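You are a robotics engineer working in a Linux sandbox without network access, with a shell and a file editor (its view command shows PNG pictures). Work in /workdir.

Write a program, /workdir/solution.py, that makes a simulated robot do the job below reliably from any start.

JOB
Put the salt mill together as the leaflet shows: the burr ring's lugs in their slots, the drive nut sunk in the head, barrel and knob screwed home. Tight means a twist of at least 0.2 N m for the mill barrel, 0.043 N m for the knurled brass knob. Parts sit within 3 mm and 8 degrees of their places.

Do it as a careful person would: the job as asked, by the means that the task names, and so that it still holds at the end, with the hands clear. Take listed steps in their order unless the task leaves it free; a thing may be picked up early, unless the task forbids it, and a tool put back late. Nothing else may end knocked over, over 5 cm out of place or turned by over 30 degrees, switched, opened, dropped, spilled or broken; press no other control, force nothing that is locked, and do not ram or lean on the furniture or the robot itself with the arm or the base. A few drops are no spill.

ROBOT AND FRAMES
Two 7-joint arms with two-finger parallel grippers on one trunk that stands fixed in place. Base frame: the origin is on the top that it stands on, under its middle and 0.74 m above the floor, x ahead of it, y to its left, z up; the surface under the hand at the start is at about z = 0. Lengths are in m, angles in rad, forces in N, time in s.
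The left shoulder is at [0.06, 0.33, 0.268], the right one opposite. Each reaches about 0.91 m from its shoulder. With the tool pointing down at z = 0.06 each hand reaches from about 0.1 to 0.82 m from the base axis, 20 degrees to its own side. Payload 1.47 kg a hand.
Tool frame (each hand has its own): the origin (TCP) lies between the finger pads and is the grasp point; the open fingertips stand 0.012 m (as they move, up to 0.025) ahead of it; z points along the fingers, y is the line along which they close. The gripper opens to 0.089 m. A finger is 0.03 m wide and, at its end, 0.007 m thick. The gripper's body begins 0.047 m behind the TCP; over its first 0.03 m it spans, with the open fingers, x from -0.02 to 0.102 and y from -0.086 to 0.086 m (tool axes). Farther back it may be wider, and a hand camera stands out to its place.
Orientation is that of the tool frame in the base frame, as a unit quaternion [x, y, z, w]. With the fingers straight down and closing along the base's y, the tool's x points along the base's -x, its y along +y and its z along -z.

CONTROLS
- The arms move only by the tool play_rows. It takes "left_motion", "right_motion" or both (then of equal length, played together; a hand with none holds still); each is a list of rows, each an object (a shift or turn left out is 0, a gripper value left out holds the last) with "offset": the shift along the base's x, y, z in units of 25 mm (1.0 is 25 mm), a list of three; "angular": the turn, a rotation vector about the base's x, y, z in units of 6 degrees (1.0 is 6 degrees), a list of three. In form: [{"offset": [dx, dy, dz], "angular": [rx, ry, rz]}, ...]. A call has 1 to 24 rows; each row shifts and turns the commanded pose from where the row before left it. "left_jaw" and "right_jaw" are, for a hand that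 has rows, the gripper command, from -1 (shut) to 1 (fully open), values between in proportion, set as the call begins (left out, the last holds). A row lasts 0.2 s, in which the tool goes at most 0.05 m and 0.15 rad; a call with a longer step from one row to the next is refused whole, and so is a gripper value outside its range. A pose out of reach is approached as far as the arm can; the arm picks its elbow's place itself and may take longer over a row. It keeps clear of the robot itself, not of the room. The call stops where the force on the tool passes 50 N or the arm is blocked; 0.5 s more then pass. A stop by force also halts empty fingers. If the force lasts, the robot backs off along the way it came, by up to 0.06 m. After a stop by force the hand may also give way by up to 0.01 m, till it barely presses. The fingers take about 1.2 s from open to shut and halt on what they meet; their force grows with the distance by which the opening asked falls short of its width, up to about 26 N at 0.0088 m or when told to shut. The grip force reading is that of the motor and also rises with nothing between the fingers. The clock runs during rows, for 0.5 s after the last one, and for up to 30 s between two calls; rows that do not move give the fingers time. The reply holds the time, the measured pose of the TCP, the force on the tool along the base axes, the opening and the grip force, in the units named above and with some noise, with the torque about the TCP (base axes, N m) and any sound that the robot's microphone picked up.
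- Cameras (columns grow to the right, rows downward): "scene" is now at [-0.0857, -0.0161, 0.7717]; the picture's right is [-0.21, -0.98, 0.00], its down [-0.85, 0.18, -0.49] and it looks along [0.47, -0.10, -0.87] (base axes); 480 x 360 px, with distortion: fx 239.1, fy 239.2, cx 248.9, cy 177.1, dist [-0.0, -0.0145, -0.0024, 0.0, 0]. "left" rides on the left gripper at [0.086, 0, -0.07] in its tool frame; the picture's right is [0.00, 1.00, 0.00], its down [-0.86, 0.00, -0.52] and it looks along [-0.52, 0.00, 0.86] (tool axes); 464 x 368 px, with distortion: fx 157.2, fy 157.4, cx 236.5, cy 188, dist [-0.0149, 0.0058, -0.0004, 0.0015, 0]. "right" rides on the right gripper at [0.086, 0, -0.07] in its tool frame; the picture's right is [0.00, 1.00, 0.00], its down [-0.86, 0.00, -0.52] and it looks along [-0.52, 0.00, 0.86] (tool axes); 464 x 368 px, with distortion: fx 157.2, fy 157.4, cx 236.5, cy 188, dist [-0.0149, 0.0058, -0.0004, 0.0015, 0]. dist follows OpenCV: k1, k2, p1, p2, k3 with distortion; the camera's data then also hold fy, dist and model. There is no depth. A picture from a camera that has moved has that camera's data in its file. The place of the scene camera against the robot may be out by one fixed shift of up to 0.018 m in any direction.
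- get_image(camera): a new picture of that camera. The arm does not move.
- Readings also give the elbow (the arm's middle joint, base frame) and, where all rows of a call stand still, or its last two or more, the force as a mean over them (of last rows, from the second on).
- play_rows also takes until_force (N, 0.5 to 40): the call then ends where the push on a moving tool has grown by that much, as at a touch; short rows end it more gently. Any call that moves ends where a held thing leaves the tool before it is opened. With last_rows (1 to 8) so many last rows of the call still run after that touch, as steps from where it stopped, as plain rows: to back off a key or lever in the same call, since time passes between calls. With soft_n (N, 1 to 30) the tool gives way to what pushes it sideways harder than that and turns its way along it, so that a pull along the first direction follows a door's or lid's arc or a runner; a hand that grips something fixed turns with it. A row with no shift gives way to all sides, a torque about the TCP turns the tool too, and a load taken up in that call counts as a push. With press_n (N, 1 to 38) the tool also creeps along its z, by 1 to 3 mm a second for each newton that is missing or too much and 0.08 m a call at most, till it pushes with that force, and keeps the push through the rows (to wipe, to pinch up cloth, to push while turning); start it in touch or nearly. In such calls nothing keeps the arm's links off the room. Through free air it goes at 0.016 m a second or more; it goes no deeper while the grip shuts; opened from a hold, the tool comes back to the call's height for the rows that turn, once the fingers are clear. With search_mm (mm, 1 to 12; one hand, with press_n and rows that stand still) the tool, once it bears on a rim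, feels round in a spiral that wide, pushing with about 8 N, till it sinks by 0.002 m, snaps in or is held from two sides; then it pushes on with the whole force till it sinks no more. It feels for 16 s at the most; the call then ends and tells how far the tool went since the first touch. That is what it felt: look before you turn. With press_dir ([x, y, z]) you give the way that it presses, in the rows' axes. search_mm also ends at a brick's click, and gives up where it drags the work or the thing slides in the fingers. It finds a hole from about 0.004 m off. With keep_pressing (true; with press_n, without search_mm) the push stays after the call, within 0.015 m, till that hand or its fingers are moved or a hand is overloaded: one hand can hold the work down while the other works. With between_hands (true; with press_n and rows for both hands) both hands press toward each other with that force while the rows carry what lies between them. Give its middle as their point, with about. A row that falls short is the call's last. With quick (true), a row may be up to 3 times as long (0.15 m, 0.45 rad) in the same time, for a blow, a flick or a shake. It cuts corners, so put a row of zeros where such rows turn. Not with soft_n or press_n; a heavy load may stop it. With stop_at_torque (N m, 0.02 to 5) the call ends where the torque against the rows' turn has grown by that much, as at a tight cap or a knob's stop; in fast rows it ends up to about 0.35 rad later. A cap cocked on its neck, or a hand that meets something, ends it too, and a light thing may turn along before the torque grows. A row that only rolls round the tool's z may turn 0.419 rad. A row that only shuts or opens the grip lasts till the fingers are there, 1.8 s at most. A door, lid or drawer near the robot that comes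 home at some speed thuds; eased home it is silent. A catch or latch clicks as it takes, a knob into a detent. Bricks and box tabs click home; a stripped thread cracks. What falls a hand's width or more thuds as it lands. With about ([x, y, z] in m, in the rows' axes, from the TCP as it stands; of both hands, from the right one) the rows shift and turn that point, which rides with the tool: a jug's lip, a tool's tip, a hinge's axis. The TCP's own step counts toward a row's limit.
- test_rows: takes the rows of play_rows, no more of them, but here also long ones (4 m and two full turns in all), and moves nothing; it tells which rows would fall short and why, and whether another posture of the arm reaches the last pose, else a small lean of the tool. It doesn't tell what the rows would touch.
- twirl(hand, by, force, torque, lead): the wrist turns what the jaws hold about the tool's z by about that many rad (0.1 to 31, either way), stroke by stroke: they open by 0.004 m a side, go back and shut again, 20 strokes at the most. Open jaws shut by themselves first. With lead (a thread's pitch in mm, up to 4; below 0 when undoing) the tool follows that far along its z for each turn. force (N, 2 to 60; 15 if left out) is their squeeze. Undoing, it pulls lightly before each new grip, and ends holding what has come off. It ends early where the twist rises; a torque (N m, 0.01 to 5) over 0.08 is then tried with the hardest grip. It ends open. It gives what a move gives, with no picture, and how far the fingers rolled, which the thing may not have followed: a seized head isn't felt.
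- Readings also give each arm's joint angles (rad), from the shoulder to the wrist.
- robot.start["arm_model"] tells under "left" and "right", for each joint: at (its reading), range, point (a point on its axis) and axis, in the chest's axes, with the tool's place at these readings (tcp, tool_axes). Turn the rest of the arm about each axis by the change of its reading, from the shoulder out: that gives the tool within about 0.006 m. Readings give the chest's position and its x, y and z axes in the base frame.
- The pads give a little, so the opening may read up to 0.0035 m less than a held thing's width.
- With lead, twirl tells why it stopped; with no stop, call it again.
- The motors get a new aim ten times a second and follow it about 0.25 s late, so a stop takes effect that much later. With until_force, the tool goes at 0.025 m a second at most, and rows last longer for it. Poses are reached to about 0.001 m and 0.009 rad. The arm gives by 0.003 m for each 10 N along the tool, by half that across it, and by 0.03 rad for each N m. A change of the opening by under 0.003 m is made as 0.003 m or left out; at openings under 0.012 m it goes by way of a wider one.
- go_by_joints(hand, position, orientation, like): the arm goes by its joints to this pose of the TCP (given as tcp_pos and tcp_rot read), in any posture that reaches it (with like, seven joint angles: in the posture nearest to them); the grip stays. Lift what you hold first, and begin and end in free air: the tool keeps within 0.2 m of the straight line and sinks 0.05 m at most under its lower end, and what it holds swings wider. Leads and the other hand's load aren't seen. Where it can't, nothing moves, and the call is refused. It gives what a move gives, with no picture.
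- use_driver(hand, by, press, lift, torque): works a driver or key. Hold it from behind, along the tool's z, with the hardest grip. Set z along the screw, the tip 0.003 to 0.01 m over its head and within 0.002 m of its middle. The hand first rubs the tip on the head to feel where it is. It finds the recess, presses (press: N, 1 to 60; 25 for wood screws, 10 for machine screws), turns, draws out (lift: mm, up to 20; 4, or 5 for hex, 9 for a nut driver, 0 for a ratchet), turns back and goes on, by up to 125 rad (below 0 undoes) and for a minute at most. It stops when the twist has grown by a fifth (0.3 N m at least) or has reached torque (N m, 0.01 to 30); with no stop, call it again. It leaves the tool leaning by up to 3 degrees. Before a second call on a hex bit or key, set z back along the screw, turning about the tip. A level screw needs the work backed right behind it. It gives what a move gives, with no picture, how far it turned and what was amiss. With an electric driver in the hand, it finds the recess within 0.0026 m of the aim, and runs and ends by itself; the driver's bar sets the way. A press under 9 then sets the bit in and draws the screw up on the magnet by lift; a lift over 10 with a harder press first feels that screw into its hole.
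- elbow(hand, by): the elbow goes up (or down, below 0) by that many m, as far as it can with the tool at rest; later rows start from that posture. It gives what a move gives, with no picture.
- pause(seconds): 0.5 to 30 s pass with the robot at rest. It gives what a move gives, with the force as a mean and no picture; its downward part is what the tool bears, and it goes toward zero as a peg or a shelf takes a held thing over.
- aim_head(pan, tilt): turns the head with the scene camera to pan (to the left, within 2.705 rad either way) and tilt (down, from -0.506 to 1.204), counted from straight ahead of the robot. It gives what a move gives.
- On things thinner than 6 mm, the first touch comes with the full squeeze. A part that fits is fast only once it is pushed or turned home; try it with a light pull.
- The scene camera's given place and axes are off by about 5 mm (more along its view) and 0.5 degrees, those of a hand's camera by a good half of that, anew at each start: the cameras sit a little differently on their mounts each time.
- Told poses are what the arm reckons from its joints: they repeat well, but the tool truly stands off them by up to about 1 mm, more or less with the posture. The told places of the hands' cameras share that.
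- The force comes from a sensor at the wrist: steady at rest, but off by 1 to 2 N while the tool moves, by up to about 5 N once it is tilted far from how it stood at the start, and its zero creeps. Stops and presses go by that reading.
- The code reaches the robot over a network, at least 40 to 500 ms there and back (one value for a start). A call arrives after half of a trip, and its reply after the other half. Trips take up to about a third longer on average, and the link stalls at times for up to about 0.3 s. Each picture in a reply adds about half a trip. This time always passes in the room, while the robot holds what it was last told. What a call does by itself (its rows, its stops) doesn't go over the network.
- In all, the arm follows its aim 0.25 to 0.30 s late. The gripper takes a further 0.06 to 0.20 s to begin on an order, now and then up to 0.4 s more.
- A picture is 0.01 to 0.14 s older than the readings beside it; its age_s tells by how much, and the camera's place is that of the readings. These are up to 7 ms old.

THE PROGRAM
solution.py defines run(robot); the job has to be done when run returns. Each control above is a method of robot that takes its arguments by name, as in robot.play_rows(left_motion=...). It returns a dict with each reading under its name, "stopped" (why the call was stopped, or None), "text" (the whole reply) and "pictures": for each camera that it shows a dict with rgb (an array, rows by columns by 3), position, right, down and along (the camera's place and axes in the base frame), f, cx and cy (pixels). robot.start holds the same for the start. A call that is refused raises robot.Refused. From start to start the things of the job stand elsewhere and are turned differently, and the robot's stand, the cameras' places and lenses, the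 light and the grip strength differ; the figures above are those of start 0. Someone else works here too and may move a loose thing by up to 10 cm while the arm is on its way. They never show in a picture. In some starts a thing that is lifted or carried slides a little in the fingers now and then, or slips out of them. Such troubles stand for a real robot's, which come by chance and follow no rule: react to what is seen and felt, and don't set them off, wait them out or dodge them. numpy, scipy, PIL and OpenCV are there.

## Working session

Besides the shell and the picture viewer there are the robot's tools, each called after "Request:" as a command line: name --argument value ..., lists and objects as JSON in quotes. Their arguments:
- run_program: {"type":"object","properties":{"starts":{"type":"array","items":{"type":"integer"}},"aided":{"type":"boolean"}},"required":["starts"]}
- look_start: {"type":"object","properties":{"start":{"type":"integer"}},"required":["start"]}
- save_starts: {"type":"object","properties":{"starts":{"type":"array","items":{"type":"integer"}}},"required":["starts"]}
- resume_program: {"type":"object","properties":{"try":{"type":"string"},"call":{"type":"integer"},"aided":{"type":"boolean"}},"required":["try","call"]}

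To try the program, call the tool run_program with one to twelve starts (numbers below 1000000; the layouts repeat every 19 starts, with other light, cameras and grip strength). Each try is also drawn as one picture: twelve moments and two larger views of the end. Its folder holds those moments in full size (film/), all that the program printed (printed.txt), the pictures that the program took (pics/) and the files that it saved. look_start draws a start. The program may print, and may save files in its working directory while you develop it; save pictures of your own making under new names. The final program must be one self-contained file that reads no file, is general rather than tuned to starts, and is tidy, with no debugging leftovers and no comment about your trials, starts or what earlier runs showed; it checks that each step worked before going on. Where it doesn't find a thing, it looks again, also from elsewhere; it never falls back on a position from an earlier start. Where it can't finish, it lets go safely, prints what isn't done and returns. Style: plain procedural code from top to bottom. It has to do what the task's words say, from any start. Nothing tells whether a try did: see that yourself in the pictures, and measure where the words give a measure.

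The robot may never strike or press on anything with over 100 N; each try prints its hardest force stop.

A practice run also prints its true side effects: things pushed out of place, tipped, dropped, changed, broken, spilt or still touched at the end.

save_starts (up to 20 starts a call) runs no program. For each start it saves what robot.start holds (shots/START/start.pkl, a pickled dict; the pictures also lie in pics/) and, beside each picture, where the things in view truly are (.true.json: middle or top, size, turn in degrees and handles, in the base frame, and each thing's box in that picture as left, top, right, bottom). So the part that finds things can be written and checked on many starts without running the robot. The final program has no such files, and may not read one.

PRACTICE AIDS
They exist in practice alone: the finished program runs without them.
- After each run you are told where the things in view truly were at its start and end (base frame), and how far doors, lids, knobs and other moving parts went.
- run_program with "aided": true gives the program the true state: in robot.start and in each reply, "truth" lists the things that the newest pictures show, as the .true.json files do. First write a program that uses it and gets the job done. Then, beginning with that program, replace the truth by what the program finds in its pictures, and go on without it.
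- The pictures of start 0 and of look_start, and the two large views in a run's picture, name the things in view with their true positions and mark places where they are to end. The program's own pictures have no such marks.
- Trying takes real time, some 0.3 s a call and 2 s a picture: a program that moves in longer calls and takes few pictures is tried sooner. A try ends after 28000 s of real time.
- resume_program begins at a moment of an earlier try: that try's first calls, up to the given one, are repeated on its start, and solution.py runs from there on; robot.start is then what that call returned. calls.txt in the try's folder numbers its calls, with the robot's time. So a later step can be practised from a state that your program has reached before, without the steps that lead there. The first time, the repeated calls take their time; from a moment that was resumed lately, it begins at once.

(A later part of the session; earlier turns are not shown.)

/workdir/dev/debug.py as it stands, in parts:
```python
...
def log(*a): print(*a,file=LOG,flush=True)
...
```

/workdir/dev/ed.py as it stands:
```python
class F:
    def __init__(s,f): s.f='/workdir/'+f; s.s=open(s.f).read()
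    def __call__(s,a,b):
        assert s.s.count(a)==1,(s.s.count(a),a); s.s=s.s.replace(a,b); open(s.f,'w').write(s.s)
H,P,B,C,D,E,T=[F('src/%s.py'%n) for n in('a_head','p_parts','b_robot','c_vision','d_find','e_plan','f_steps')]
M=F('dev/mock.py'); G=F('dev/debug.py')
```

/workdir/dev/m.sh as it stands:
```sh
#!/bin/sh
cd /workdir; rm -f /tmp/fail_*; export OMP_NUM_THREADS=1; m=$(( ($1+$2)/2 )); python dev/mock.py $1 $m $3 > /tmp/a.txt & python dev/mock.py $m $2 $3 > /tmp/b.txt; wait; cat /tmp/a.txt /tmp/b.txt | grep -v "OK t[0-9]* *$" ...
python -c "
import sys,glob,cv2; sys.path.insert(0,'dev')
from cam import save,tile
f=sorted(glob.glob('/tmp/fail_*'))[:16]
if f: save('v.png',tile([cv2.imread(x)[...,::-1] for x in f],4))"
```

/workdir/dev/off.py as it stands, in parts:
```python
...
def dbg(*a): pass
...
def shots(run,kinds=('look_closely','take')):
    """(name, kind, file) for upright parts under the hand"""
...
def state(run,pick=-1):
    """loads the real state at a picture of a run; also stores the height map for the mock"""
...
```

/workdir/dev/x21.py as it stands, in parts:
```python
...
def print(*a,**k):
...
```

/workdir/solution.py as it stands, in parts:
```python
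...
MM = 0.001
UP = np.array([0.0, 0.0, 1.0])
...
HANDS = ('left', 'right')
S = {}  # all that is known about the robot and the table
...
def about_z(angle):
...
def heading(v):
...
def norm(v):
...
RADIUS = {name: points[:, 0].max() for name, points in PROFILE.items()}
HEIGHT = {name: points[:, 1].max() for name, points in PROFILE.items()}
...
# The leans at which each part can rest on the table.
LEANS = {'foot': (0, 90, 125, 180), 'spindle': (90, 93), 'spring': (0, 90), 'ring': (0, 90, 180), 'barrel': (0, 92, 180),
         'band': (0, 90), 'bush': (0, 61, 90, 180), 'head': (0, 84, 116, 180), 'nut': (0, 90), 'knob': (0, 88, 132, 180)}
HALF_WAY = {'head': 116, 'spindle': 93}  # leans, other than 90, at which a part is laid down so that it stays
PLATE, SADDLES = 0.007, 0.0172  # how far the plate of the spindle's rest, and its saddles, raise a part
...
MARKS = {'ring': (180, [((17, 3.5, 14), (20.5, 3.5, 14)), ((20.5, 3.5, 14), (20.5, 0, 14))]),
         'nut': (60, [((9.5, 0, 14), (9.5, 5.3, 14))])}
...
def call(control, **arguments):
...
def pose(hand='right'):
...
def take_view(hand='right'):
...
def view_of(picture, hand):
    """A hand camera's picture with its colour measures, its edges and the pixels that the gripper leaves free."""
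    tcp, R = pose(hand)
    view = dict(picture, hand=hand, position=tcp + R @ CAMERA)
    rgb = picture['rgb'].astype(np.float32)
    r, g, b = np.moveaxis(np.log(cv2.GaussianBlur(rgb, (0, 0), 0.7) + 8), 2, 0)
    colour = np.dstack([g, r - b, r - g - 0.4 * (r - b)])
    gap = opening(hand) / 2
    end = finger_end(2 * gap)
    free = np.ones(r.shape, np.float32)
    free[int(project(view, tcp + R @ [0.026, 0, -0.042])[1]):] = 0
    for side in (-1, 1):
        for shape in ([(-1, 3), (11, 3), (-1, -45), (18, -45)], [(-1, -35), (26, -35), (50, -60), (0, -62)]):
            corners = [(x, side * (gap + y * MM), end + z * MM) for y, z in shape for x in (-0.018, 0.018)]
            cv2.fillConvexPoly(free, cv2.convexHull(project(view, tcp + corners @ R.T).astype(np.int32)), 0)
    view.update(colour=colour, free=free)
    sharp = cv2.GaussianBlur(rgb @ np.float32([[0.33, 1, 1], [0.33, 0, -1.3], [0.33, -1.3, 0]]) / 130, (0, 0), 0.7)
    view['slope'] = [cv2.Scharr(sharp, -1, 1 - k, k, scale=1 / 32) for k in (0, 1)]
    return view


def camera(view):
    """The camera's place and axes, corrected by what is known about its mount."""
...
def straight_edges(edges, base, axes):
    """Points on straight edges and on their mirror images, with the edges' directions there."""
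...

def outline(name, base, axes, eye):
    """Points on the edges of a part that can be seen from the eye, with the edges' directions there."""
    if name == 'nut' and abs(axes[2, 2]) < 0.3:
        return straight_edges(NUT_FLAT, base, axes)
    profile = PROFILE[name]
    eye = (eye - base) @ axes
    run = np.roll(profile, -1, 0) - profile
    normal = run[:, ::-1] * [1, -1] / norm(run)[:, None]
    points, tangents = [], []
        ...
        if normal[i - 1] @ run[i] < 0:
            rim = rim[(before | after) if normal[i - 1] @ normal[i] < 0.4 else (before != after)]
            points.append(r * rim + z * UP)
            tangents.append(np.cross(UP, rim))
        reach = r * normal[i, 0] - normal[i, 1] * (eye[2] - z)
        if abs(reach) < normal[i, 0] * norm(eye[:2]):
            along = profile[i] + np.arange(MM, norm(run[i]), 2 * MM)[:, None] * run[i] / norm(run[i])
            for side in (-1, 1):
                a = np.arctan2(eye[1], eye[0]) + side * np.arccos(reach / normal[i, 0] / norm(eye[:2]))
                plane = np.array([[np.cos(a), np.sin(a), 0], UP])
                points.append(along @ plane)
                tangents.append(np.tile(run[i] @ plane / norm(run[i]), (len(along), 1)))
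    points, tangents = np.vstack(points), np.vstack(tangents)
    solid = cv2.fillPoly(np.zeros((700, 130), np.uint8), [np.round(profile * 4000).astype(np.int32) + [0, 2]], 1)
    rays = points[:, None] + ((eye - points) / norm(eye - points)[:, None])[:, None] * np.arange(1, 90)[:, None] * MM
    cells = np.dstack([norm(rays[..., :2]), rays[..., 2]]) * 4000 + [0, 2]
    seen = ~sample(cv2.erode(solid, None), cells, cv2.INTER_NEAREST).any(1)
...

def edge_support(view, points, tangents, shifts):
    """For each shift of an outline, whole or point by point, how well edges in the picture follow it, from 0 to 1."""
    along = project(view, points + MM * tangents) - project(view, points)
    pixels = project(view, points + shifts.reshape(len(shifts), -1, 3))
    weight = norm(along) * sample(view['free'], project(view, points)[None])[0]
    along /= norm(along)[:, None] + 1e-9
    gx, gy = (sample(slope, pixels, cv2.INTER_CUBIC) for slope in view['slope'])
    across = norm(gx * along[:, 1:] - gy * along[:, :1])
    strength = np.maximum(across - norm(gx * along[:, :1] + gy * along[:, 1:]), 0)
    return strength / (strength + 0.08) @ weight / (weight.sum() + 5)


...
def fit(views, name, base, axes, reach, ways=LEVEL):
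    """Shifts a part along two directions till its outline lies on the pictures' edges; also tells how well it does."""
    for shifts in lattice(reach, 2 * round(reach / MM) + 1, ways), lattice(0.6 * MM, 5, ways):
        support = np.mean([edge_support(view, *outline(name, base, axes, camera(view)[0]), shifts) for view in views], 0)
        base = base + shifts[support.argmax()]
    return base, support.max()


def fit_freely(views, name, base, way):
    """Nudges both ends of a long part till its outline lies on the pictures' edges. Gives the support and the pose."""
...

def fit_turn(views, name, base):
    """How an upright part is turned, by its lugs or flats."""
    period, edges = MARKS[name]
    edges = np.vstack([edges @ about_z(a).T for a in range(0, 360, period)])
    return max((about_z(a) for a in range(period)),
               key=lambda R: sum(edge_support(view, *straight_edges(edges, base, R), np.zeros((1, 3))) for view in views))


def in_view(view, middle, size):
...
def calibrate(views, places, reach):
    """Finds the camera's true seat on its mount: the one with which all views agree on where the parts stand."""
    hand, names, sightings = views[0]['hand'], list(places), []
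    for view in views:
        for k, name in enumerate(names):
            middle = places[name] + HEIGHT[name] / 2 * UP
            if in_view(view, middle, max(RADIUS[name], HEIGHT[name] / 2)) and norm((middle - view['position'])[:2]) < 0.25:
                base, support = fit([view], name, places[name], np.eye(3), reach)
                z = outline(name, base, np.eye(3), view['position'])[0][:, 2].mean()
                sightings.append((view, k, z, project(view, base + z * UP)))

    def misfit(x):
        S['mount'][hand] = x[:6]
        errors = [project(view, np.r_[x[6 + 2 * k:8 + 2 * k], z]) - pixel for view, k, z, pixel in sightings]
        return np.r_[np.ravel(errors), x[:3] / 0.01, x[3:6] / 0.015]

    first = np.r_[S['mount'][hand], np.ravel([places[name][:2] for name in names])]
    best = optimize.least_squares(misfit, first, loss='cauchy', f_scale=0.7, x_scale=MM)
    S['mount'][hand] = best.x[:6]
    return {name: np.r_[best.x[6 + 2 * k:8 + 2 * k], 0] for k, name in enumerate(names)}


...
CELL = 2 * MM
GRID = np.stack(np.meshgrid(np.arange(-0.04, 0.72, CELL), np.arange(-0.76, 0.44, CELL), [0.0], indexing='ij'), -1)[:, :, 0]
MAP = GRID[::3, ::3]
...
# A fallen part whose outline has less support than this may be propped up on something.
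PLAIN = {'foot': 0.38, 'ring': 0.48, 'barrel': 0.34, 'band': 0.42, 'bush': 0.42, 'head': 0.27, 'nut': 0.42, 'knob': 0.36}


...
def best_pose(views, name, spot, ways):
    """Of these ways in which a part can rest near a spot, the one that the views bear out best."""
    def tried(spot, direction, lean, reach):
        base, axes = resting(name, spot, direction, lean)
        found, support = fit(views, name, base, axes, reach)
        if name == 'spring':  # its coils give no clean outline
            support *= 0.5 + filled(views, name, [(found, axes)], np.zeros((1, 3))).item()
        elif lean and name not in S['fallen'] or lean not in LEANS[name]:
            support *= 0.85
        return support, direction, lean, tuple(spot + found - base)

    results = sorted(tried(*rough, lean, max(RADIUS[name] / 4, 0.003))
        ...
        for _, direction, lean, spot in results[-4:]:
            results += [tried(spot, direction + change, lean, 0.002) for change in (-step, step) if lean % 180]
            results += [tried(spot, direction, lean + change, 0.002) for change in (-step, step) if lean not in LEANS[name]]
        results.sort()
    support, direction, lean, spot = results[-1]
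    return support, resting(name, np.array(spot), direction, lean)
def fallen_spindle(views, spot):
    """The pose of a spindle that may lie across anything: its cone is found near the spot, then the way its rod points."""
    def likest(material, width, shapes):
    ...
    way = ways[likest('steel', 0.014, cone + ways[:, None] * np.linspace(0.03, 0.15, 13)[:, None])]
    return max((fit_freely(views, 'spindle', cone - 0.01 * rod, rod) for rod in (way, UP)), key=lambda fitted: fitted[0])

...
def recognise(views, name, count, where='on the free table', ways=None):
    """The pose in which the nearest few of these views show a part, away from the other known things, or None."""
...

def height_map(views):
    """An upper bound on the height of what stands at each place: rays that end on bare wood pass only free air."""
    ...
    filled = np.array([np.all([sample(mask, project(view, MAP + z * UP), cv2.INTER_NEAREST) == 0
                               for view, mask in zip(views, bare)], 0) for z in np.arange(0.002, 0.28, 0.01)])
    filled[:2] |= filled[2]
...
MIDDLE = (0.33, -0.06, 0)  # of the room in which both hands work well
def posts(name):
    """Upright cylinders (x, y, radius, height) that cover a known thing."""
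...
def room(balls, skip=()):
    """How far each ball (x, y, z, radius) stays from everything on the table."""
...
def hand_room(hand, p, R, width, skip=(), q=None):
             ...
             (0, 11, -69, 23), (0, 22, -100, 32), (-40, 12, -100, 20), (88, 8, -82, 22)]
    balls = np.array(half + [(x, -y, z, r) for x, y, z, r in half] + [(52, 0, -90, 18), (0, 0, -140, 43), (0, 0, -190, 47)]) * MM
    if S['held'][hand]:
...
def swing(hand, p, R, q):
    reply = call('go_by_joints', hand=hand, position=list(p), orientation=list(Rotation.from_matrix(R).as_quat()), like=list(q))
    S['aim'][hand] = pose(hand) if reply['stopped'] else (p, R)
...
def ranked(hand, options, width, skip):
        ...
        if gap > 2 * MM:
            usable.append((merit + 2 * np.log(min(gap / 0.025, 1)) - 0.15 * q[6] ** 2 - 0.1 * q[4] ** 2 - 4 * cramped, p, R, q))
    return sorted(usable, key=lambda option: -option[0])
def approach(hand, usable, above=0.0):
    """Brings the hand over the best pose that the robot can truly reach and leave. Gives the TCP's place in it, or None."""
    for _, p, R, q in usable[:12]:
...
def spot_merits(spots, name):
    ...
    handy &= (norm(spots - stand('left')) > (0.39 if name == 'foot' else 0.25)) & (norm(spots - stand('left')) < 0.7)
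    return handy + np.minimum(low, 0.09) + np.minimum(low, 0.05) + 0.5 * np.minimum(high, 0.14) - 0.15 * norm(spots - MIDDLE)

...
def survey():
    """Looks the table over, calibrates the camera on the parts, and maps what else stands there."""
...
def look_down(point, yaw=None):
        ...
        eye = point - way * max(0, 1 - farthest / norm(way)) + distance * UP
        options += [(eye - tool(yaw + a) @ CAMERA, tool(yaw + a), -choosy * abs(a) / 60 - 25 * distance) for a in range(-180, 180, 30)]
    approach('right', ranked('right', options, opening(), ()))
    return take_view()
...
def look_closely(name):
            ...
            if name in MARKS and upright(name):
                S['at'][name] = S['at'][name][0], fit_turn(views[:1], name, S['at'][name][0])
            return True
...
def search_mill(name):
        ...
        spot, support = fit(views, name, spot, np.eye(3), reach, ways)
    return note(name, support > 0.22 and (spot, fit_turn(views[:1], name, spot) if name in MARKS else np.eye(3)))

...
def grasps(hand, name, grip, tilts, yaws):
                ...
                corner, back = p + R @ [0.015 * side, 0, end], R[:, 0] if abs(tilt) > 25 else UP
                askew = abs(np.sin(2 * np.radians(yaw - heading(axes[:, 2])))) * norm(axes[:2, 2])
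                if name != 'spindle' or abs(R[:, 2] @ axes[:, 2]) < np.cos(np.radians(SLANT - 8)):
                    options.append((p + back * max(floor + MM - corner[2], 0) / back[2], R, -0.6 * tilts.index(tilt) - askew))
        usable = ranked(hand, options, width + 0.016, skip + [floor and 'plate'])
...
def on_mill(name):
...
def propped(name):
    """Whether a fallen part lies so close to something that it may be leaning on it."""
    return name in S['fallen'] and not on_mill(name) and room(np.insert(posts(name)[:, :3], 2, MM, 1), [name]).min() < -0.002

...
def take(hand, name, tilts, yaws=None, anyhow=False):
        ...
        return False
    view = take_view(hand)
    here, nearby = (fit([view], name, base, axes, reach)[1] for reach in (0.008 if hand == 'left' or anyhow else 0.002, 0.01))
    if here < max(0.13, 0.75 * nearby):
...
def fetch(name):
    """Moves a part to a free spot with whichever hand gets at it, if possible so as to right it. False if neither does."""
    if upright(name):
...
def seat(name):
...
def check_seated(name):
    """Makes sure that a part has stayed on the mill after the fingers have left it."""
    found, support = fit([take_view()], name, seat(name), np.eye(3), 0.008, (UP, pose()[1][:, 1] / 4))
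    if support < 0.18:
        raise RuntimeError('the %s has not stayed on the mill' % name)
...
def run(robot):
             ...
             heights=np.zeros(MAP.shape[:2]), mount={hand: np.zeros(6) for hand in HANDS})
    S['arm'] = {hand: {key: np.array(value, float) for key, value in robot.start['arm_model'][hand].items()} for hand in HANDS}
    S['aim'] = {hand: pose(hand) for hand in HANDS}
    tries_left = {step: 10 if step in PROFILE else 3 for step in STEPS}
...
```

```bash
cd /workdir; python - <<'EOF'
exec(open('/workdir/dev/ed.py').read())
C("        support = np.mean([edge_support(view, *outline(name, base, axes, camera(view)[0]), shifts) for view in views], 0)",
"        support = np.mean([edge_support(view, *outline(name, base, axes, camera(view)[0]), shifts)\n                           for view in views], 0)")
C('''    return max((about_z(a) for a in range(period)),
               key=lambda R: sum(edge_support(view, *straight_edges(edges, base, R), np.zeros((1, 3))) for view in views))''',
'''    support = [edge_support(view, *straight_edges(edges, base, about_z(a)), np.zeros((1, 3))) for a in range(period)]
    return about_z(np.argmax(support))''')
C("def fit_turn(views, name, base)","def fit_turn(view, name, base)")
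T("fit_turn(views[:1], name, S","fit_turn(views[0], name, S"); T("fit_turn(views[:1], name, spot","fit_turn(views[0], name, spot")
C('''            middle = places[name] + HEIGHT[name] / 2 * UP
            if in_view(view, middle, max(RADIUS[name], HEIGHT[name] / 2)) and norm((middle - view['position'])[:2]) < 0.25:
                base, support = fit(''','''            middle, size = places[name] + HEIGHT[name] / 2 * UP, max(RADIUS[name], HEIGHT[name] / 2)
            if in_view(view, middle, size) and norm((middle - view['position'])[:2]) < 0.25:
                base, _ = fit(''')
import re
s=C.s; a=s.index('def outline'); b=s.index('def edge_support'); C(s[a:b],re.sub(r'\brun\b','sides',s[a:b]).replace('for side in','for sign in').replace('+ side *','+ sign *'))
s=D.s; a=s.index('def height_map'); D(s[a:],s[a:].replace('filled','solid').replace('                               for view, mask','                              for view, mask'))
D("GRID = np.stack(np.meshgrid(np.arange(-0.04, 0.72, CELL), np.arange(-0.76, 0.44, CELL), [0.0], indexing='ij'), -1)[:, :, 0]",
"GRID = np.dstack(np.meshgrid(np.arange(-0.04, 0.72, CELL), np.arange(-0.76, 0.44, CELL), [0.0], indexing='ij'))")
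D("'head': 0.27, 'nut': 0.42, 'knob': 0.36}","'head': 0.27, 'nut': 0.42,\n         'knob': 0.36}")
D('''            results += [tried(spot, direction + change, lean, 0.002) for change in (-step, step) if lean % 180]
            results += [tried(spot, direction, lean + change, 0.002) for change in (-step, step) if lean not in LEANS[name]]
''','''            if lean % 180:
                results += [tried(spot, direction + change, lean, 0.002) for change in (-step, step)]
            if lean not in LEANS[name]:
                results += [tried(spot, direction, lean + change, 0.002) for change in (-step, step)]
''')
D("The pose of a spindle that may lie across anything: its cone is found near the spot, then the way its rod points.","Fits a spindle that may lie across anything: first its cone near the spot, then the way its rod points.")
D("    return max((fit_freely(views, 'spindle', cone - 0.01 * rod, rod) for rod in (way, UP)), key=lambda fitted: fitted[0])",
"    fits = [fit_freely(views, 'spindle', cone - 0.01 * rod, rod) for rod in (way, UP)]  # upright, it mirrors the wood\n    return max(fits, key=lambda fitted: fitted[0])")
E("    balls = np.array(half + [(x, -y, z, r) for x, y, z, r in half] + [(52, 0, -90, 18), (0, 0, -140, 43), (0, 0, -190, 47)]) * MM",
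"    middle = [(52, 0, -90, 18), (0, 0, -140, 43), (0, 0, -190, 47)]\n    balls = np.array(half + middle + [(x, -y, z, r) for x, y, z, r in half]) * MM")
E("    reply = call('go_by_joints', hand=hand, position=list(p), orientation=list(Rotation.from_matrix(R).as_quat()), like=list(q))",
"    quaternion = Rotation.from_matrix(R).as_quat()\n    reply = call('go_by_joints', hand=hand, position=list(p), orientation=list(quaternion), like=list(q))")
E("            usable.append((merit + 2 * np.log(min(gap / 0.025, 1)) - 0.15 * q[6] ** 2 - 0.1 * q[4] ** 2 - 4 * cramped, p, R, q))",
"            merit += 2 * np.log(min(gap / 0.025, 1)) - 0.15 * q[6] ** 2 - 0.1 * q[4] ** 2 - 4 * cramped\n            usable.append((merit, p, R, q))")
E("Brings the hand over the best pose that the robot can truly reach and leave. Gives the TCP's place in it, or None.","Brings the hand over the best pose that the robot can truly reach and leave. Gives its TCP, or None.")
E("    return handy + np.minimum(low, 0.09) + np.minimum(low, 0.05) + 0.5 * np.minimum(high, 0.14) - 0.15 * norm(spots - MIDDLE)",
"    clear = np.minimum(low, 0.09) + np.minimum(low, 0.05) + 0.5 * np.minimum(high, 0.14)\n    return handy + clear - 0.15 * norm(spots - MIDDLE)")
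T(" - 25 * distance) for a in range(-180, 180, 30)]"," - 25 * distance)\n                    for a in range(-180, 180, 30)]")
T('''                askew = abs(np.sin''','''                p += back * max(floor + MM - corner[2], 0) / back[2]
                askew = abs(np.sin''')
T("(p + back * max(floor + MM - corner[2], 0) / back[2], R,","(p, R,")
T("    return name in S['fallen'] and not on_mill(name) and room(np.insert(posts(name)[:, :3], 2, MM, 1), [name]).min() < -0.002",
"    balls = np.array([(x, y, MM, radius) for x, y, radius, _ in posts(name)])\n    return name in S['fallen'] and not on_mill(name) and room(balls, [name]).min() < -0.002")
T('''    view = take_view(hand)
    here, nearby = (fit([view], name, base, axes, reach)[1] for reach in (0.008 if hand == 'left' or anyhow else 0.002, 0.01))''',
'''    view, allowed = take_view(hand), 0.008 if hand == 'left' or anyhow else 0.002
    here, nearby = (fit([view], name, base, axes, reach)[1] for reach in (allowed, 0.01))''')
T("Moves a part to a free spot with whichever hand gets at it, if possible so as to right it. False if neither does.","Moves a part to a free spot, if possible so as to right it. False if neither hand gets at it.")
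T("['arm_model'][hand].items()} for hand in HANDS}","['arm_model'][hand].items()}\n                for hand in HANDS}")
P('''LEANS = {'foot': (0, 90, 125, 180), 'spindle': (90, 93), 'spring': (0, 90), 'ring': (0, 90, 180), 'barrel': (0, 92, 180),
         'band': (0, 90), 'bush': (0, 61, 90, 180), 'head': (0, 84, 116, 180), 'nut': (0, 90), 'knob': (0, 88, 132, 180)}''',
'''LEANS = {'foot': (0, 90, 125, 180), 'spindle': (90, 93), 'spring': (0, 90), 'ring': (0, 90, 180),
         'barrel': (0, 92, 180), 'band': (0, 90), 'bush': (0, 61, 90, 180), 'head': (0, 84, 116, 180),
         'nut': (0, 90), 'knob': (0, 88, 132, 180)}''')
T('''    found, support = fit([take_view()], name, seat(name), np.eye(3), 0.008, (UP, pose()[1][:, 1] / 4))
    dbg('seated', name, found - seat(name), support)''','''    _, support = fit([take_view()], name, seat(name), np.eye(3), 0.008, (UP, pose()[1][:, 1] / 4))
    dbg('seated', name, _ - seat(name), support)''')
EOF
sh dev/final.sh; OMP_NUM_THREADS=1 python dev/t9.py c 021_start66 020_start42/05 & sh dev/m.sh 210 212 0.1 100; wait; cat > /tmp/t9.py <<'EOF'
exec(open('/workdir/dev/off.py').read())
for n,k,v in shots('021_start59',('look_closely',)):
    if n in MARKS: b=recognise([v],n,1,'at its place')[0]; print(n,heading(fit_turn(v,n,b)[:,0]),v['T'][n]['yaw'])
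state('021_start59',13); V=S['first views']; S['mount']['right']=np.zeros(6); S['at']={}; S['done']=[]; S['heights']*=0
overview=lambda h:V
survey(); print({n:(S['at'][n][0]*1000).round() for n in S['at']})
EOF
python /tmp/t9.py; cp solution.py dev/sol022.py
```

```text
unused top ['run']
1444 lines, longest 119
020_start42/0503 ring [ 485. -163.   19.] 160 0.0 -0.3 0.3 lean 157 5s 0.65*0.51@1
021_start66/0227 spring [ 133. -131.   12.] 0 0.0 0.3 0.0 lean 0 1s 0.92*0.66@1
021_start66/0410 ring [277.   8.  14.] 180 -0.3 -0.3 0.0 lean 180 1s 0.93*0.67@1
021_start66/0488 ring [407. -39.  17.] 90 0.3 0.4 -0.7 lean 90 1s 1.02*0.55@1
021_start66/0616 ring [421. -20.  14.] 0 0.0 -0.3 0.0 lean 0 1s 1.09*0.61@1
021_start66/0738 ring [421. -18.  14.] 0 -0.7 -0.3 0.0 lean 0 1s 1.07*0.61@1
210 L1 OK t1397 trouble the part has slipped out 
211 L2 OK t1309 trouble the part has slipped out 
2
ring 126.0 126.0
ring 58.00000000000001 -121.0
nut 31.0 92.0
{'head': array([ 296., -265.,    0.]), 'barrel': array([  84., -116.,    0.]), 'foot': array([374., -39.,   0.]), 'band': array([435.,  77.,   0.]), 'ring': array([206., -91.,   0.]), 'bush': array([317.,  65.,   0.]), 'knob': array([ 436., -359.,    0.]), 'spindle': array([ 467., -235.,   27.]), 'plate': array([ 467., -235.,   27.]), 'saddles': array([ 467., -235.,   27.]), 'nut': array([ 317., -114.,    0.]), 'spring': array([416., 132.,   6.])}
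```

Request:
run_program --starts '[69,70,71,72,73,74,75,76,77,78,79,80]'

```text
start 69: the program ran to its end; ended at 949 s after 699 calls; force stops 0; side effects: none; picture: runs/022_start69/film.png
truly, at the start (base frame, m): mill foot middle [0.284, 0.076, 0.015], turned 97.0 degrees; mill spindle middle [0.416, -0.293, 0.027], turned -89.0 degrees; mill spring middle [0.362, -0.195, 0.012], turned -144.0 degrees; burr ring middle [0.206, 0.036, 0.014], turned 30.0 degrees; brass band middle [0.309, -0.057, 0.004], turned -117.0 degrees; guide bush middle [0.254, -0.203, 0.009], turned 88.0 degrees; mill head middle [0.276, -0.363, 0.019], turned -64.0 degrees; hexagon drive nut middle [0.317, -0.222, 0.007], turned -86.0 degrees; mill barrel middle [0.148, -0.188, 0.049], turned 74.0 degrees; knurled brass knob middle [0.276, -0.292, 0.01], turned -132.0 degrees; spindle rest middle [0.416, -0.334, 0.014], turned -89.0 degrees; salt mill leaflet middle [0.579, -0.246, 0.133], turned -91.0 degrees; hinge pin middle [0.295, 0.182, 0.02], turned -79.0 degrees; reamer cone middle [0.4, 0.235, 0.018], turned -90.0 degrees; pin rest middle [0.295, 0.2, 0.01], turned -90.0 degrees; pin cap middle [0.295, 0.234, 0.02], turned 67.0 degrees
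truly, at the end (base frame, m): mill foot middle [0.397, 0.014, 0.015], turned -44.0 degrees; mill spindle middle [0.397, 0.015, 0.086], turned 2.0 degrees; mill spring middle [0.397, 0.014, 0.04], turned 111.0 degrees; brass band middle [0.397, 0.015, 0.107], turned -156.0 degrees; guide bush middle [0.397, 0.015, 0.116], turned 124.0 degrees; mill head middle [0.397, 0.015, 0.13], turned 133.0 degrees; hexagon drive nut middle [0.397, 0.015, 0.149], turned 8.0 degrees; mill barrel middle [0.397, 0.014, 0.067], turned -71.0 degrees; knurled brass knob middle [0.397, 0.015, 0.167], turned -10.0 degrees; juice funnel middle [0.367, 0.585, 0.016], turned -180.0 degrees; press lever middle [0.31, 0.485, 0.031], turned -90.0 degrees
The salt mill is assembled.

start 70: the program ran to its end; ended at 953 s after 788 calls; force stops 0; side effects: none; picture: runs/022_start70/film.png
truly, at the start (base frame, m): mill foot middle [0.296, -0.269, 0.015], turned -110.0 degrees; mill spindle middle [0.444, -0.101, 0.027], turned -88.0 degrees; mill spring middle [0.486, -0.264, 0.012], turned 4.0 degrees; burr ring middle [0.326, 0.063, 0.014], turned -4.0 degrees; brass band middle [0.393, 0.177, 0.004], turned -155.0 degrees; guide bush middle [0.223, -0.209, 0.009], turned -86.0 degrees; mill head middle [0.36, -0.087, 0.019], turned -66.0 degrees; hexagon drive nut middle [0.217, -0.042, 0.007], turned 20.0 degrees; mill barrel middle [0.392, -0.301, 0.049], turned -161.0 degrees; knurled brass knob middle [0.395, 0.07, 0.01], turned -72.0 degrees; salt mill leaflet middle [0.612, -0.155, 0.133], turned -92.0 degrees; spindle rest middle [0.445, -0.142, 0.014], turned -88.0 degrees; hinge pin middle [0.345, 0.282, 0.02], turned -79.0 degrees; pin rest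 middle [0.345, 0.3, 0.01], turned -90.0 degrees
truly, at the end (base frame, m): mill foot middle [0.251, -0.118, 0.015], turned 159.0 degrees; mill spindle middle [0.251, -0.118, 0.086], turned -126.0 degrees; mill spring middle [0.251, -0.117, 0.04], turned 109.0 degrees; burr ring middle [0.251, -0.118, 0.028], turned -20.0 degrees; brass band middle [0.251, -0.118, 0.107], turned -170.0 degrees; mill head middle [0.251, -0.118, 0.13], turned 64.0 degrees; mill barrel middle [0.251, -0.118, 0.067], turned -163.0 degrees; knurled brass knob middle [0.251, -0.118, 0.167], turned 35.0 degrees; press lever middle [0.36, 0.585, 0.031], turned -90.0 degrees; juice funnel middle [0.417, 0.685, 0.016], turned 180.0 degrees
The salt mill is assembled.

start 71: the program ran to its end; ended at 1389 s after 833 calls; force stops 0; side effects: none; picture: runs/022_start71/film.png
truly, at the start (base frame, m): mill foot middle [0.212, -0.254, 0.015], turned 173.0 degrees; mill spindle middle [0.333, -0.287, 0.027], turned -96.0 degrees; mill spring middle [0.441, -0.315, 0.012], turned -29.0 degrees; burr ring middle [0.401, -0.167, 0.014], turned 49.0 degrees; brass band middle [0.368, -0.051, 0.004], turned -37.0 degrees; guide bush middle [0.478, 0.129, 0.009], turned -173.0 degrees; mill head middle [0.143, 0.004, 0.019], turned 161.0 degrees; hexagon drive nut middle [0.377, 0.041, 0.007], turned 35.0 degrees; mill barrel middle [0.229, -0.054, 0.049], turned -175.0 degrees; knurled brass knob middle [0.328, -0.173, 0.01], turned 0.0 degrees; spindle rest middle [0.329, -0.328, 0.014], turned -96.0 degrees; salt mill leaflet middle [0.617, -0.182, 0.133], turned -86.0 degrees; hinge pin middle [0.345, 0.232, 0.02], turned -79.0 degrees; pin rest middle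 [0.345, 0.25, 0.01], turned -90.0 degrees; reamer cone middle [0.45, 0.285, 0.018], turned -90.0 degrees; pin cap middle [0.345, 0.284, 0.02], turned 67.0 degrees
truly, at the end (base frame, m): mill foot middle [0.392, 0.115, 0.015], turned 109.0 degrees; mill spindle middle [0.391, 0.115, 0.086], turned -101.0 degrees; mill spring middle [0.392, 0.115, 0.04], turned 157.0 degrees; burr ring middle [0.392, 0.115, 0.028], turned -68.0 degrees; brass band middle [0.392, 0.115, 0.107], turned -25.0 degrees; guide bush middle [0.392, 0.114, 0.116], turned -165.0 degrees; mill head middle [0.391, 0.115, 0.13], turned -121.0 degrees; hexagon drive nut middle [0.391, 0.115, 0.149], turned -5.0 degrees; mill barrel middle [0.392, 0.115, 0.067], turned 135.0 degrees; knurled brass knob middle [0.391, 0.115, 0.167], turned 83.0 degrees; press lever middle [0.36, 0.535, 0.031], turned -90.0 degrees; juice funnel middle [0.417, 0.635, 0.016], turned 180.0 degrees
nut: the nut does not sink into the head
The salt mill is assembled.

start 72: the program ran to its end; ended at 1087 s after 801 calls; force stops 0; side effects: none; picture: runs/022_start72/film.png
truly, at the start (base frame, m): mill foot middle [0.271, -0.12, 0.015], turned -84.0 degrees; mill spindle middle [0.427, -0.122, 0.027], turned -78.0 degrees; mill spring middle [0.427, -0.354, 0.012], turned -82.0 degrees; burr ring middle [0.364, -0.323, 0.014], turned 158.0 degrees; brass band middle [0.307, -0.214, 0.004], turned -101.0 degrees; guide bush middle [0.41, 0.015, 0.009], turned 149.0 degrees; mill head middle [0.286, 0.076, 0.019], turned 180.0 degrees; hexagon drive nut middle [0.431, 0.146, 0.007], turned 116.0 degrees; mill barrel middle [0.183, -0.154, 0.049], turned -65.0 degrees; knurled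 brass knob middle [0.339, -0.052, 0.01], turned 118.0 degrees; salt mill leaflet middle [0.596, -0.078, 0.133], turned -88.0 degrees; spindle rest middle [0.435, -0.163, 0.014], turned -78.0 degrees; hinge pin middle [0.345, 0.282, 0.02], turned -79.0 degrees; reamer cone middle [0.45, 0.335, 0.018], turned -90.0 degrees
truly, at the end (base frame, m): mill foot middle [0.231, -0.031, 0.015], turned -40.0 degrees; mill spindle middle [0.231, -0.03, 0.086], turned -134.0 degrees; mill spring middle [0.231, -0.03, 0.04], turned 108.0 degrees; burr ring middle [0.231, -0.03, 0.028], turned 142.0 degrees; brass band middle [0.231, -0.03, 0.107], turned -71.0 degrees; guide bush middle [0.231, -0.03, 0.116], turned 165.0 degrees; mill head middle [0.231, -0.03, 0.13], turned -153.0 degrees; hexagon drive nut middle [0.231, -0.03, 0.149], turned -37.0 degrees; mill barrel middle [0.231, -0.031, 0.067], turned 25.0 degrees; knurled brass knob middle [0.231, -0.03, 0.167], turned 163.0 degrees; press lever middle [0.36, 0.585, 0.031], turned -90.0 degrees; juice funnel middle [0.417, 0.685, 0.016], turned 180.0 degrees
The salt mill is assembled.

start 73: the program ran to its end; ended at 1009 s after 719 calls; force stops 0; side effects: none; picture: runs/022_start73/film.png
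truly, at the start (base frame, m): mill foot middle [0.163, -0.543, 0.015], turned -33.0 degrees; mill spindle middle [0.436, -0.364, 0.027], turned -85.0 degrees; mill spring middle [0.395, -0.227, 0.012], turned -13.0 degrees; burr ring middle [0.181, -0.279, 0.014], turned -49.0 degrees; brass band middle [0.366, -0.095, 0.004], turned -86.0 degrees; guide bush middle [0.196, -0.202, 0.009], turned -123.0 degrees; mill head middle [0.268, -0.477, 0.019], turned 106.0 degrees; hexagon drive nut middle [0.342, -0.299, 0.007], turned -14.0 degrees; mill barrel middle [0.332, -0.587, 0.049], turned -43.0 degrees; knurled brass knob middle [0.293, -0.277, 0.01], turned 167.0 degrees; hinge pin middle [0.345, 0.082, 0.02], turned -79.0 degrees; pin rest middle [0.345, 0.1, 0.01], turned -90.0 degrees; pin cap middle [0.345, 0.134, 0.02], turned 67.0 degrees; reamer cone middle [0.45, 0.135, 0.018], turned -90.0 degrees; ball knob middle [0.25, 0.11, 0.015], turned -90.0 degrees; salt mill leaflet middle [0.633, -0.32, 0.133], turned -90.0 degrees
truly, at the end (base frame, m): mill foot middle [0.27, -0.021, 0.015], turned 45.0 degrees; mill spindle middle [0.27, -0.022, 0.086], turned 110.0 degrees; mill spring middle [0.27, -0.021, 0.04], turned 22.0 degrees; burr ring middle [0.27, -0.022, 0.028], turned 47.0 degrees; brass band middle [0.271, -0.022, 0.107], turned -37.0 degrees; guide bush middle [0.27, -0.021, 0.116], turned -100.0 degrees; mill head middle [0.27, -0.022, 0.13], turned -58.0 degrees; hexagon drive nut middle [0.27, -0.022, 0.149], turned 117.0 degrees; mill barrel middle [0.27, -0.021, 0.067], turned 50.0 degrees; knurled brass knob middle [0.27, -0.022, 0.167], turned -35.0 degrees
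truly, parts that move: light switch rocker turns from -7 (shut) to 7 (open) degrees: 7 at the start, 7 to 7 on the way, 7 at the end
The salt mill is assembled.

start 74: the program ran to its end; ended at 1091 s after 696 calls; force stops 0; side effects: none; picture: runs/022_start74/film.png
truly, at the start (base frame, m): mill foot middle [0.163, -0.255, 0.015], turned -163.0 degrees; mill spindle middle [0.448, -0.194, 0.027], turned -93.0 degrees; mill spring middle [0.343, -0.032, 0.012], turned -23.0 degrees; burr ring middle [0.233, -0.31, 0.014], turned -91.0 degrees; brass band middle [0.193, -0.082, 0.004], turned -170.0 degrees; guide bush middle [0.427, 0.174, 0.009], turned 11.0 degrees; mill head middle [0.428, -0.057, 0.019], turned -56.0 degrees; hexagon drive nut middle [0.33, -0.092, 0.007], turned 95.0 degrees; mill barrel middle [0.342, -0.289, 0.049], turned 102.0 degrees; knurled brass knob middle [0.232, -0.143, 0.01], turned -127.0 degrees; salt mill leaflet middle [0.591, -0.078, 0.133], turned -89.0 degrees; spindle rest middle [0.445, -0.235, 0.014], turned -93.0 degrees; light switch rocker middle [0.736, -0.4, 0.453], turned to 7.0 degrees (shut -7.0, open 7.0)
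truly, at the end (base frame, m): mill foot middle [0.36, 0.079, 0.015], turned 144.0 degrees; mill spindle middle [0.36, 0.078, 0.086], turned -80.0 degrees; mill spring middle [0.36, 0.078, 0.04], turned 53.0 degrees; burr ring middle [0.36, 0.078, 0.028], turned -34.0 degrees; brass band middle [0.36, 0.079, 0.107], turned 160.0 degrees; guide bush middle [0.36, 0.078, 0.116], turned 11.0 degrees; mill head middle [0.36, 0.078, 0.13], turned 50.0 degrees; hexagon drive nut middle [0.36, 0.078, 0.149], turned -75.0 degrees; mill barrel middle [0.36, 0.079, 0.067], turned 95.0 degrees; knurled brass knob middle [0.36, 0.078, 0.167], turned -25.0 degrees; press lever middle [0.36, 0.585, 0.031], turned -90.0 degrees; juice funnel middle [0.417, 0.685, 0.016], turned -180.0 degrees
truly, parts that move: light switch rocker turns from -7 (shut) to 7 (open) degrees: 7 at the start, 7 to 7 on the way, 7 at the end
The salt mill is assembled.

start 75: the program ran to its end; ended at 972 s after 786 calls; force stops 0; side effects: none; picture: runs/022_start75/film.png
truly, at the start (base frame, m): mill foot middle [0.379, 0.173, 0.015], turned 140.0 degrees; mill spindle middle [0.398, -0.105, 0.027], turned -86.0 degrees; mill spring middle [0.288, -0.361, 0.012], turned 82.0 degrees; burr ring middle [0.202, -0.145, 0.014], turned -153.0 degrees; brass band middle [0.461, 0.03, 0.004], turned -90.0 degrees; guide bush middle [0.465, 0.109, 0.009], turned -157.0 degrees; mill head middle [0.189, -0.244, 0.019], turned 74.0 degrees; hexagon drive nut middle [0.327, 0.072, 0.007], turned 55.0 degrees; mill barrel middle [0.416, -0.348, 0.049], turned -163.0 degrees; knurled brass knob middle [0.29, -0.131, 0.01], turned 69.0 degrees; salt mill leaflet middle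 [0.614, -0.113, 0.133], turned -91.0 degrees; spindle rest middle [0.401, -0.146, 0.014], turned -86.0 degrees; hinge pin middle [0.345, 0.282, 0.02], turned -79.0 degrees
truly, at the end (base frame, m): mill foot middle [0.269, -0.022, 0.015], turned -2.0 degrees; mill spindle middle [0.27, -0.022, 0.086], turned 97.0 degrees; mill spring middle [0.269, -0.021, 0.04], turned -104.0 degrees; brass band middle [0.27, -0.022, 0.107], turned -162.0 degrees; guide bush middle [0.269, -0.022, 0.116], turned -144.0 degrees; mill head middle [0.27, -0.022, 0.13], turned 168.0 degrees; hexagon drive nut middle [0.27, -0.022, 0.149], turned -76.0 degrees; mill barrel middle [0.269, -0.022, 0.067], turned 116.0 degrees; knurled brass knob middle [0.27, -0.022, 0.167], turned 179.0 degrees; press lever middle [0.36, 0.585, 0.031], turned -90.0 degrees; juice funnel middle [0.417, 0.685, 0.016], turned 180.0 degrees
The salt mill is assembled.

start 76: the program ran to its end; ended at 975 s after 713 calls; force stops 0; side effects: none; picture: runs/022_start76/film.png
truly, at the start (base frame, m): mill foot middle [0.5, 0.178, 0.015], turned -23.0 degrees; mill spindle middle [0.396, -0.207, 0.027], turned -107.0 degrees; mill spring middle [0.41, -0.037, 0.012], turned -108.0 degrees; burr ring middle [0.464, 0.008, 0.014], turned 114.0 degrees; brass band middle [0.236, -0.08, 0.004], turned 24.0 degrees; guide bush middle [0.316, -0.023, 0.009], turned 103.0 degrees; mill head middle [0.319, 0.084, 0.019], turned -83.0 degrees; hexagon drive nut middle [0.42, 0.15, 0.007], turned 132.0 degrees; mill barrel middle [0.216, -0.285, 0.049], turned 62.0 degrees; knurled brass knob middle [0.304, -0.081, 0.01], turned 160.0 degrees; hinge pin middle [0.345, 0.282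, 0.02], turned -79.0 degrees; pin cap middle [0.345, 0.334, 0.02], turned 67.0 degrees; pin rest middle [0.345, 0.3, 0.01], turned -90.0 degrees; reamer cone middle [0.45, 0.335, 0.018], turned -90.0 degrees; spindle rest middle [0.384, -0.246, 0.014], turned -107.0 degrees; ball knob middle [0.25, 0.31, 0.015], turned -90.0 degrees
truly, at the end (base frame, m): mill foot middle [0.302, -0.168, 0.015], turned -46.0 degrees; mill spindle middle [0.302, -0.168, 0.086], turned 24.0 degrees; mill spring middle [0.302, -0.168, 0.04], turned -22.0 degrees; burr ring middle [0.302, -0.168, 0.028], turned -44.0 degrees; brass band middle [0.303, -0.169, 0.107], turned 55.0 degrees; guide bush middle [0.302, -0.168, 0.116], turned 74.0 degrees; mill head middle [0.302, -0.168, 0.13], turned -55.0 degrees; hexagon drive nut middle [0.302, -0.168, 0.149], turned 121.0 degrees; mill barrel middle [0.302, -0.168, 0.067], turned 24.0 degrees; knurled brass knob middle [0.302, -0.168, 0.167], turned -28.0 degrees; press lever middle [0.36, 0.585, 0.031], turned -90.0 degrees; juice funnel middle [0.417, 0.685, 0.016], turned -180.0 degrees
truly, parts that move: light switch rocker turns from -7 (shut) to 7 (open) degrees: 7 at the start, 7 to 7 on the way, 7 at the end
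The salt mill is assembled.

start 77: the program ran to its end; ended at 1098 s after 708 calls; force stops 0; side effects: none; picture: runs/022_start77/film.png
truly, at the start (base frame, m): mill foot middle [0.097, -0.15, 0.015], turned 34.0 degrees; mill spindle middle [0.441, -0.146, 0.027], turned -82.0 degrees; mill spring middle [0.296, -0.196, 0.012], turned 170.0 degrees; burr ring middle [0.336, 0.106, 0.014], turned -158.0 degrees; brass band middle [0.274, -0.022, 0.004], turned -151.0 degrees; guide bush middle [0.333, -0.11, 0.009], turned -79.0 degrees; mill head middle [0.227, -0.17, 0.019], turned -3.0 degrees; hexagon drive nut middle [0.458, 0.224, 0.007], turned 30.0 degrees; mill barrel middle [0.335, -0.32, 0.049], turned -14.0 degrees; knurled brass knob middle [0.353, -0.058, 0.01], turned -76.0 degrees; salt mill leaflet middle [0.61, -0.175, 0.133], turned -93.0 degrees; spindle rest middle [0.446, -0.186, 0.014], turned -82.0 degrees; hinge pin middle [0.345, 0.282, 0.02], turned -79.0 degrees; pin rest middle [0.345, 0.3, 0.01], turned -90.0 degrees; reamer cone middle [0.45, 0.335, 0.018], turned -90.0 degrees; pin cap middle [0.345, 0.334, 0.02], turned 67.0 degrees
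truly, at the end (base frame, m): mill foot middle [0.43, 0.039, 0.015], turned -70.0 degrees; mill spindle middle [0.431, 0.04, 0.086], turned -117.0 degrees; mill spring middle [0.431, 0.039, 0.04], turned -14.0 degrees; burr ring middle [0.43, 0.04, 0.028], turned 112.0 degrees; brass band middle [0.431, 0.04, 0.107], turned -165.0 degrees; guide bush middle [0.431, 0.04, 0.116], turned -74.0 degrees; mill head middle [0.431, 0.04, 0.13], turned 44.0 degrees; hexagon drive nut middle [0.431, 0.04, 0.149], turned 159.0 degrees; mill barrel middle [0.43, 0.039, 0.067], turned -42.0 degrees; knurled brass knob middle [0.431, 0.04, 0.167], turned 64.0 degrees; press lever middle [0.36, 0.585, 0.031], turned -90.0 degrees; juice funnel middle [0.417, 0.685, 0.016], turned -180.0 degrees
The salt mill is assembled.

start 78: the program ran to its end; ended at 1122 s after 873 calls; force stops 0; side effects: none; picture: runs/022_start78/film.png
truly, at the start (base frame, m): mill foot middle [0.374, -0.038, 0.015], turned -126.0 degrees; mill spindle middle [0.461, -0.154, 0.027], turned -85.0 degrees; mill spring middle [0.421, 0.12, 0.006], turned 18.0 degrees; burr ring middle [0.206, -0.091, 0.014], turned 126.0 degrees; brass band middle [0.436, 0.078, 0.004], turned 172.0 degrees; guide bush middle [0.317, 0.064, 0.009], turned 93.0 degrees; mill head middle [0.297, -0.264, 0.019], turned -119.0 degrees; hexagon drive nut middle [0.317, -0.114, 0.007], turned 92.0 degrees; mill barrel middle [0.085, -0.116, 0.049], turned 101.0 degrees; knurled brass knob middle [0.436, -0.359, 0.01], turned -24.0 degrees; spindle rest middle [0.464, -0.195, 0.014], turned -85.0 degrees; hinge pin middle [0.345, 0.282, 0.02], turned -79.0 degrees; salt mill leaflet middle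 [0.608, -0.125, 0.133], turned -91.0 degrees; pin rest middle [0.345, 0.3, 0.01], turned -90.0 degrees; reamer cone middle [0.45, 0.335, 0.018], turned -90.0 degrees; pin cap middle [0.345, 0.334, 0.02], turned 67.0 degrees
truly, at the end (base frame, m): mill foot middle [0.375, -0.037, 0.015], turned -175.0 degrees; mill spindle middle [0.375, -0.037, 0.086], turned 53.0 degrees; mill spring middle [0.375, -0.037, 0.04], turned -68.0 degrees; brass band middle [0.376, -0.037, 0.107], turned 172.0 degrees; guide bush middle [0.375, -0.037, 0.116], turned 67.0 degrees; mill head middle [0.375, -0.037, 0.13], turned -26.0 degrees; hexagon drive nut middle [0.375, -0.037, 0.149], turned 149.0 degrees; mill barrel middle [0.375, -0.037, 0.067], turned 24.0 degrees; knurled brass knob middle [0.375, -0.038, 0.167], turned 146.0 degrees; press lever middle [0.36, 0.585, 0.031], turned -90.0 degrees; juice funnel middle [0.417, 0.685, 0.016], turned -180.0 degrees
bush: the grip on the bush failed
The salt mill is assembled.

start 79: the program ran to its end; ended at 1234 s after 924 calls; force stops 0; side effects: none; picture: runs/022_start79/film.png
truly, at the start (base frame, m): mill foot middle [0.383, -0.047, 0.015], turned -163.0 degrees; mill spindle middle [0.455, -0.166, 0.027], turned -90.0 degrees; mill spring middle [0.443, 0.025, 0.012], turned -153.0 degrees; burr ring middle [0.348, 0.166, 0.014], turned -20.0 degrees; brass band middle [0.209, -0.048, 0.004], turned 50.0 degrees; guide bush middle [0.206, -0.124, 0.009], turned -74.0 degrees; mill head middle [0.174, -0.252, 0.019], turned 31.0 degrees; hexagon drive nut middle [0.375, 0.055, 0.007], turned 23.0 degrees; mill barrel middle [0.359, -0.178, 0.049], turned 130.0 degrees; knurled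 brass knob middle [0.25, -0.221, 0.01], turned -101.0 degrees; salt mill leaflet middle [0.61, -0.085, 0.133], turned -96.0 degrees; spindle rest middle [0.455, -0.207, 0.014], turned -90.0 degrees; hinge pin middle [0.345, 0.282, 0.02], turned -79.0 degrees; pin rest middle [0.345, 0.3, 0.01], turned -90.0 degrees; reamer cone middle [0.45, 0.335, 0.018], turned -90.0 degrees; pin cap middle [0.345, 0.334, 0.02], turned 67.0 degrees
truly, at the end (base frame, m): mill foot middle [0.331, -0.04, 0.015], turned 136.0 degrees; mill spindle middle [0.332, -0.039, 0.086], turned -118.0 degrees; mill spring middle [0.332, -0.04, 0.04], turned 22.0 degrees; burr ring middle [0.331, -0.04, 0.028], turned 137.0 degrees; brass band middle [0.332, -0.039, 0.107], turned 42.0 degrees; mill head middle [0.332, -0.039, 0.13], turned 103.0 degrees; hexagon drive nut middle [0.332, -0.039, 0.149], turned 159.0 degrees; mill barrel middle [0.331, -0.04, 0.067], turned 68.0 degrees; knurled brass knob middle [0.332, -0.039, 0.167], turned 1.0 degrees; press lever middle [0.36, 0.585, 0.031], turned -90.0 degrees; juice funnel middle [0.417, 0.685, 0.016], turned 180.0 degrees
ring: the ring is no longer where it was
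The salt mill is assembled.

start 80: the program ran to its end; ended at 2374 s after 2285 calls; force stops 0; side effects: none; picture: runs/022_start80/film.png
truly, at the start (base frame, m): mill foot middle [0.362, 0.189, 0.015], turned -166.0 degrees; mill spindle middle [0.434, -0.072, 0.027], turned -83.0 degrees; mill spring middle [0.285, -0.361, 0.012], turned -14.0 degrees; burr ring middle [0.183, -0.063, 0.014], turned -73.0 degrees; brass band middle [0.263, -0.027, 0.004], turned -38.0 degrees; guide bush middle [0.242, -0.118, 0.009], turned 165.0 degrees; mill head middle [0.397, 0.085, 0.019], turned -68.0 degrees; hexagon drive nut middle [0.211, 0.068, 0.007], turned -88.0 degrees; mill barrel middle [0.456, -0.34, 0.049], turned 88.0 degrees; knurled brass knob middle [0.31, -0.194, 0.01], turned -150.0 degrees; hinge pin middle [0.345, 0.282, 0.02], turned -79.0 degrees; spindle rest middle [0.439, -0.113, 0.014], turned -83.0 degrees; reamer cone middle [0.45, 0.335, 0.018], turned -90.0 degrees; pin rest middle [0.345, 0.3, 0.01], turned -90.0 degrees; pin cap middle [0.345, 0.334, 0.02], turned 67.0 degrees; salt mill leaflet middle [0.606, -0.085, 0.133], turned -90.0 degrees
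truly, at the end (base frame, m): mill foot middle [0.341, -0.115, 0.015], turned 179.0 degrees; mill spindle middle [0.341, -0.115, 0.086], turned 45.0 degrees; burr ring middle [0.34, -0.115, 0.036], turned -30.0 degrees; brass band middle [0.263, -0.027, 0.004], turned -38.0 degrees; guide bush middle [0.242, -0.118, 0.009], turned 165.0 degrees; mill head middle [0.397, 0.085, 0.019], turned -68.0 degrees; hexagon drive nut middle [0.211, 0.068, 0.007], turned -88.0 degrees; mill barrel middle [0.272, 0.154, 0.049], turned 0.0 degrees; knurled brass knob middle [0.31, -0.194, 0.01], turned -150.0 degrees; press lever middle [0.36, 0.585, 0.031], turned -90.0 degrees; juice funnel middle [0.417, 0.685, 0.016], turned -180.0 degrees
truly, parts that move: light switch rocker turns from -7 (shut) to 7 (open) degrees: 7 at the start, 7 to 7 on the way, 7 at the end
barrel: the barrel sticks 7 mm above its seat
barrel: the barrel sticks 8 mm above its seat
barrel: the barrel sticks 8 mm above its seat
barrel: the barrel sticks 7 mm above its seat
barrel: the barrel sticks 7 mm above its seat
barrel: the barrel sticks 8 mm above its seat
barrel: the barrel sticks 8 mm above its seat
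barrel: stopped in row 1 (right hand): the held thing left the tool; the commanded pose is now the measured one
barrel: stopped (right hand): the held thing left the tool; the commanded pose is now the measured one
barrel: the barrel sticks 8 mm above its seat
Not done: barrel, screwing of the barrel, band, bush, head, nut, knob, screwing of the knob
```

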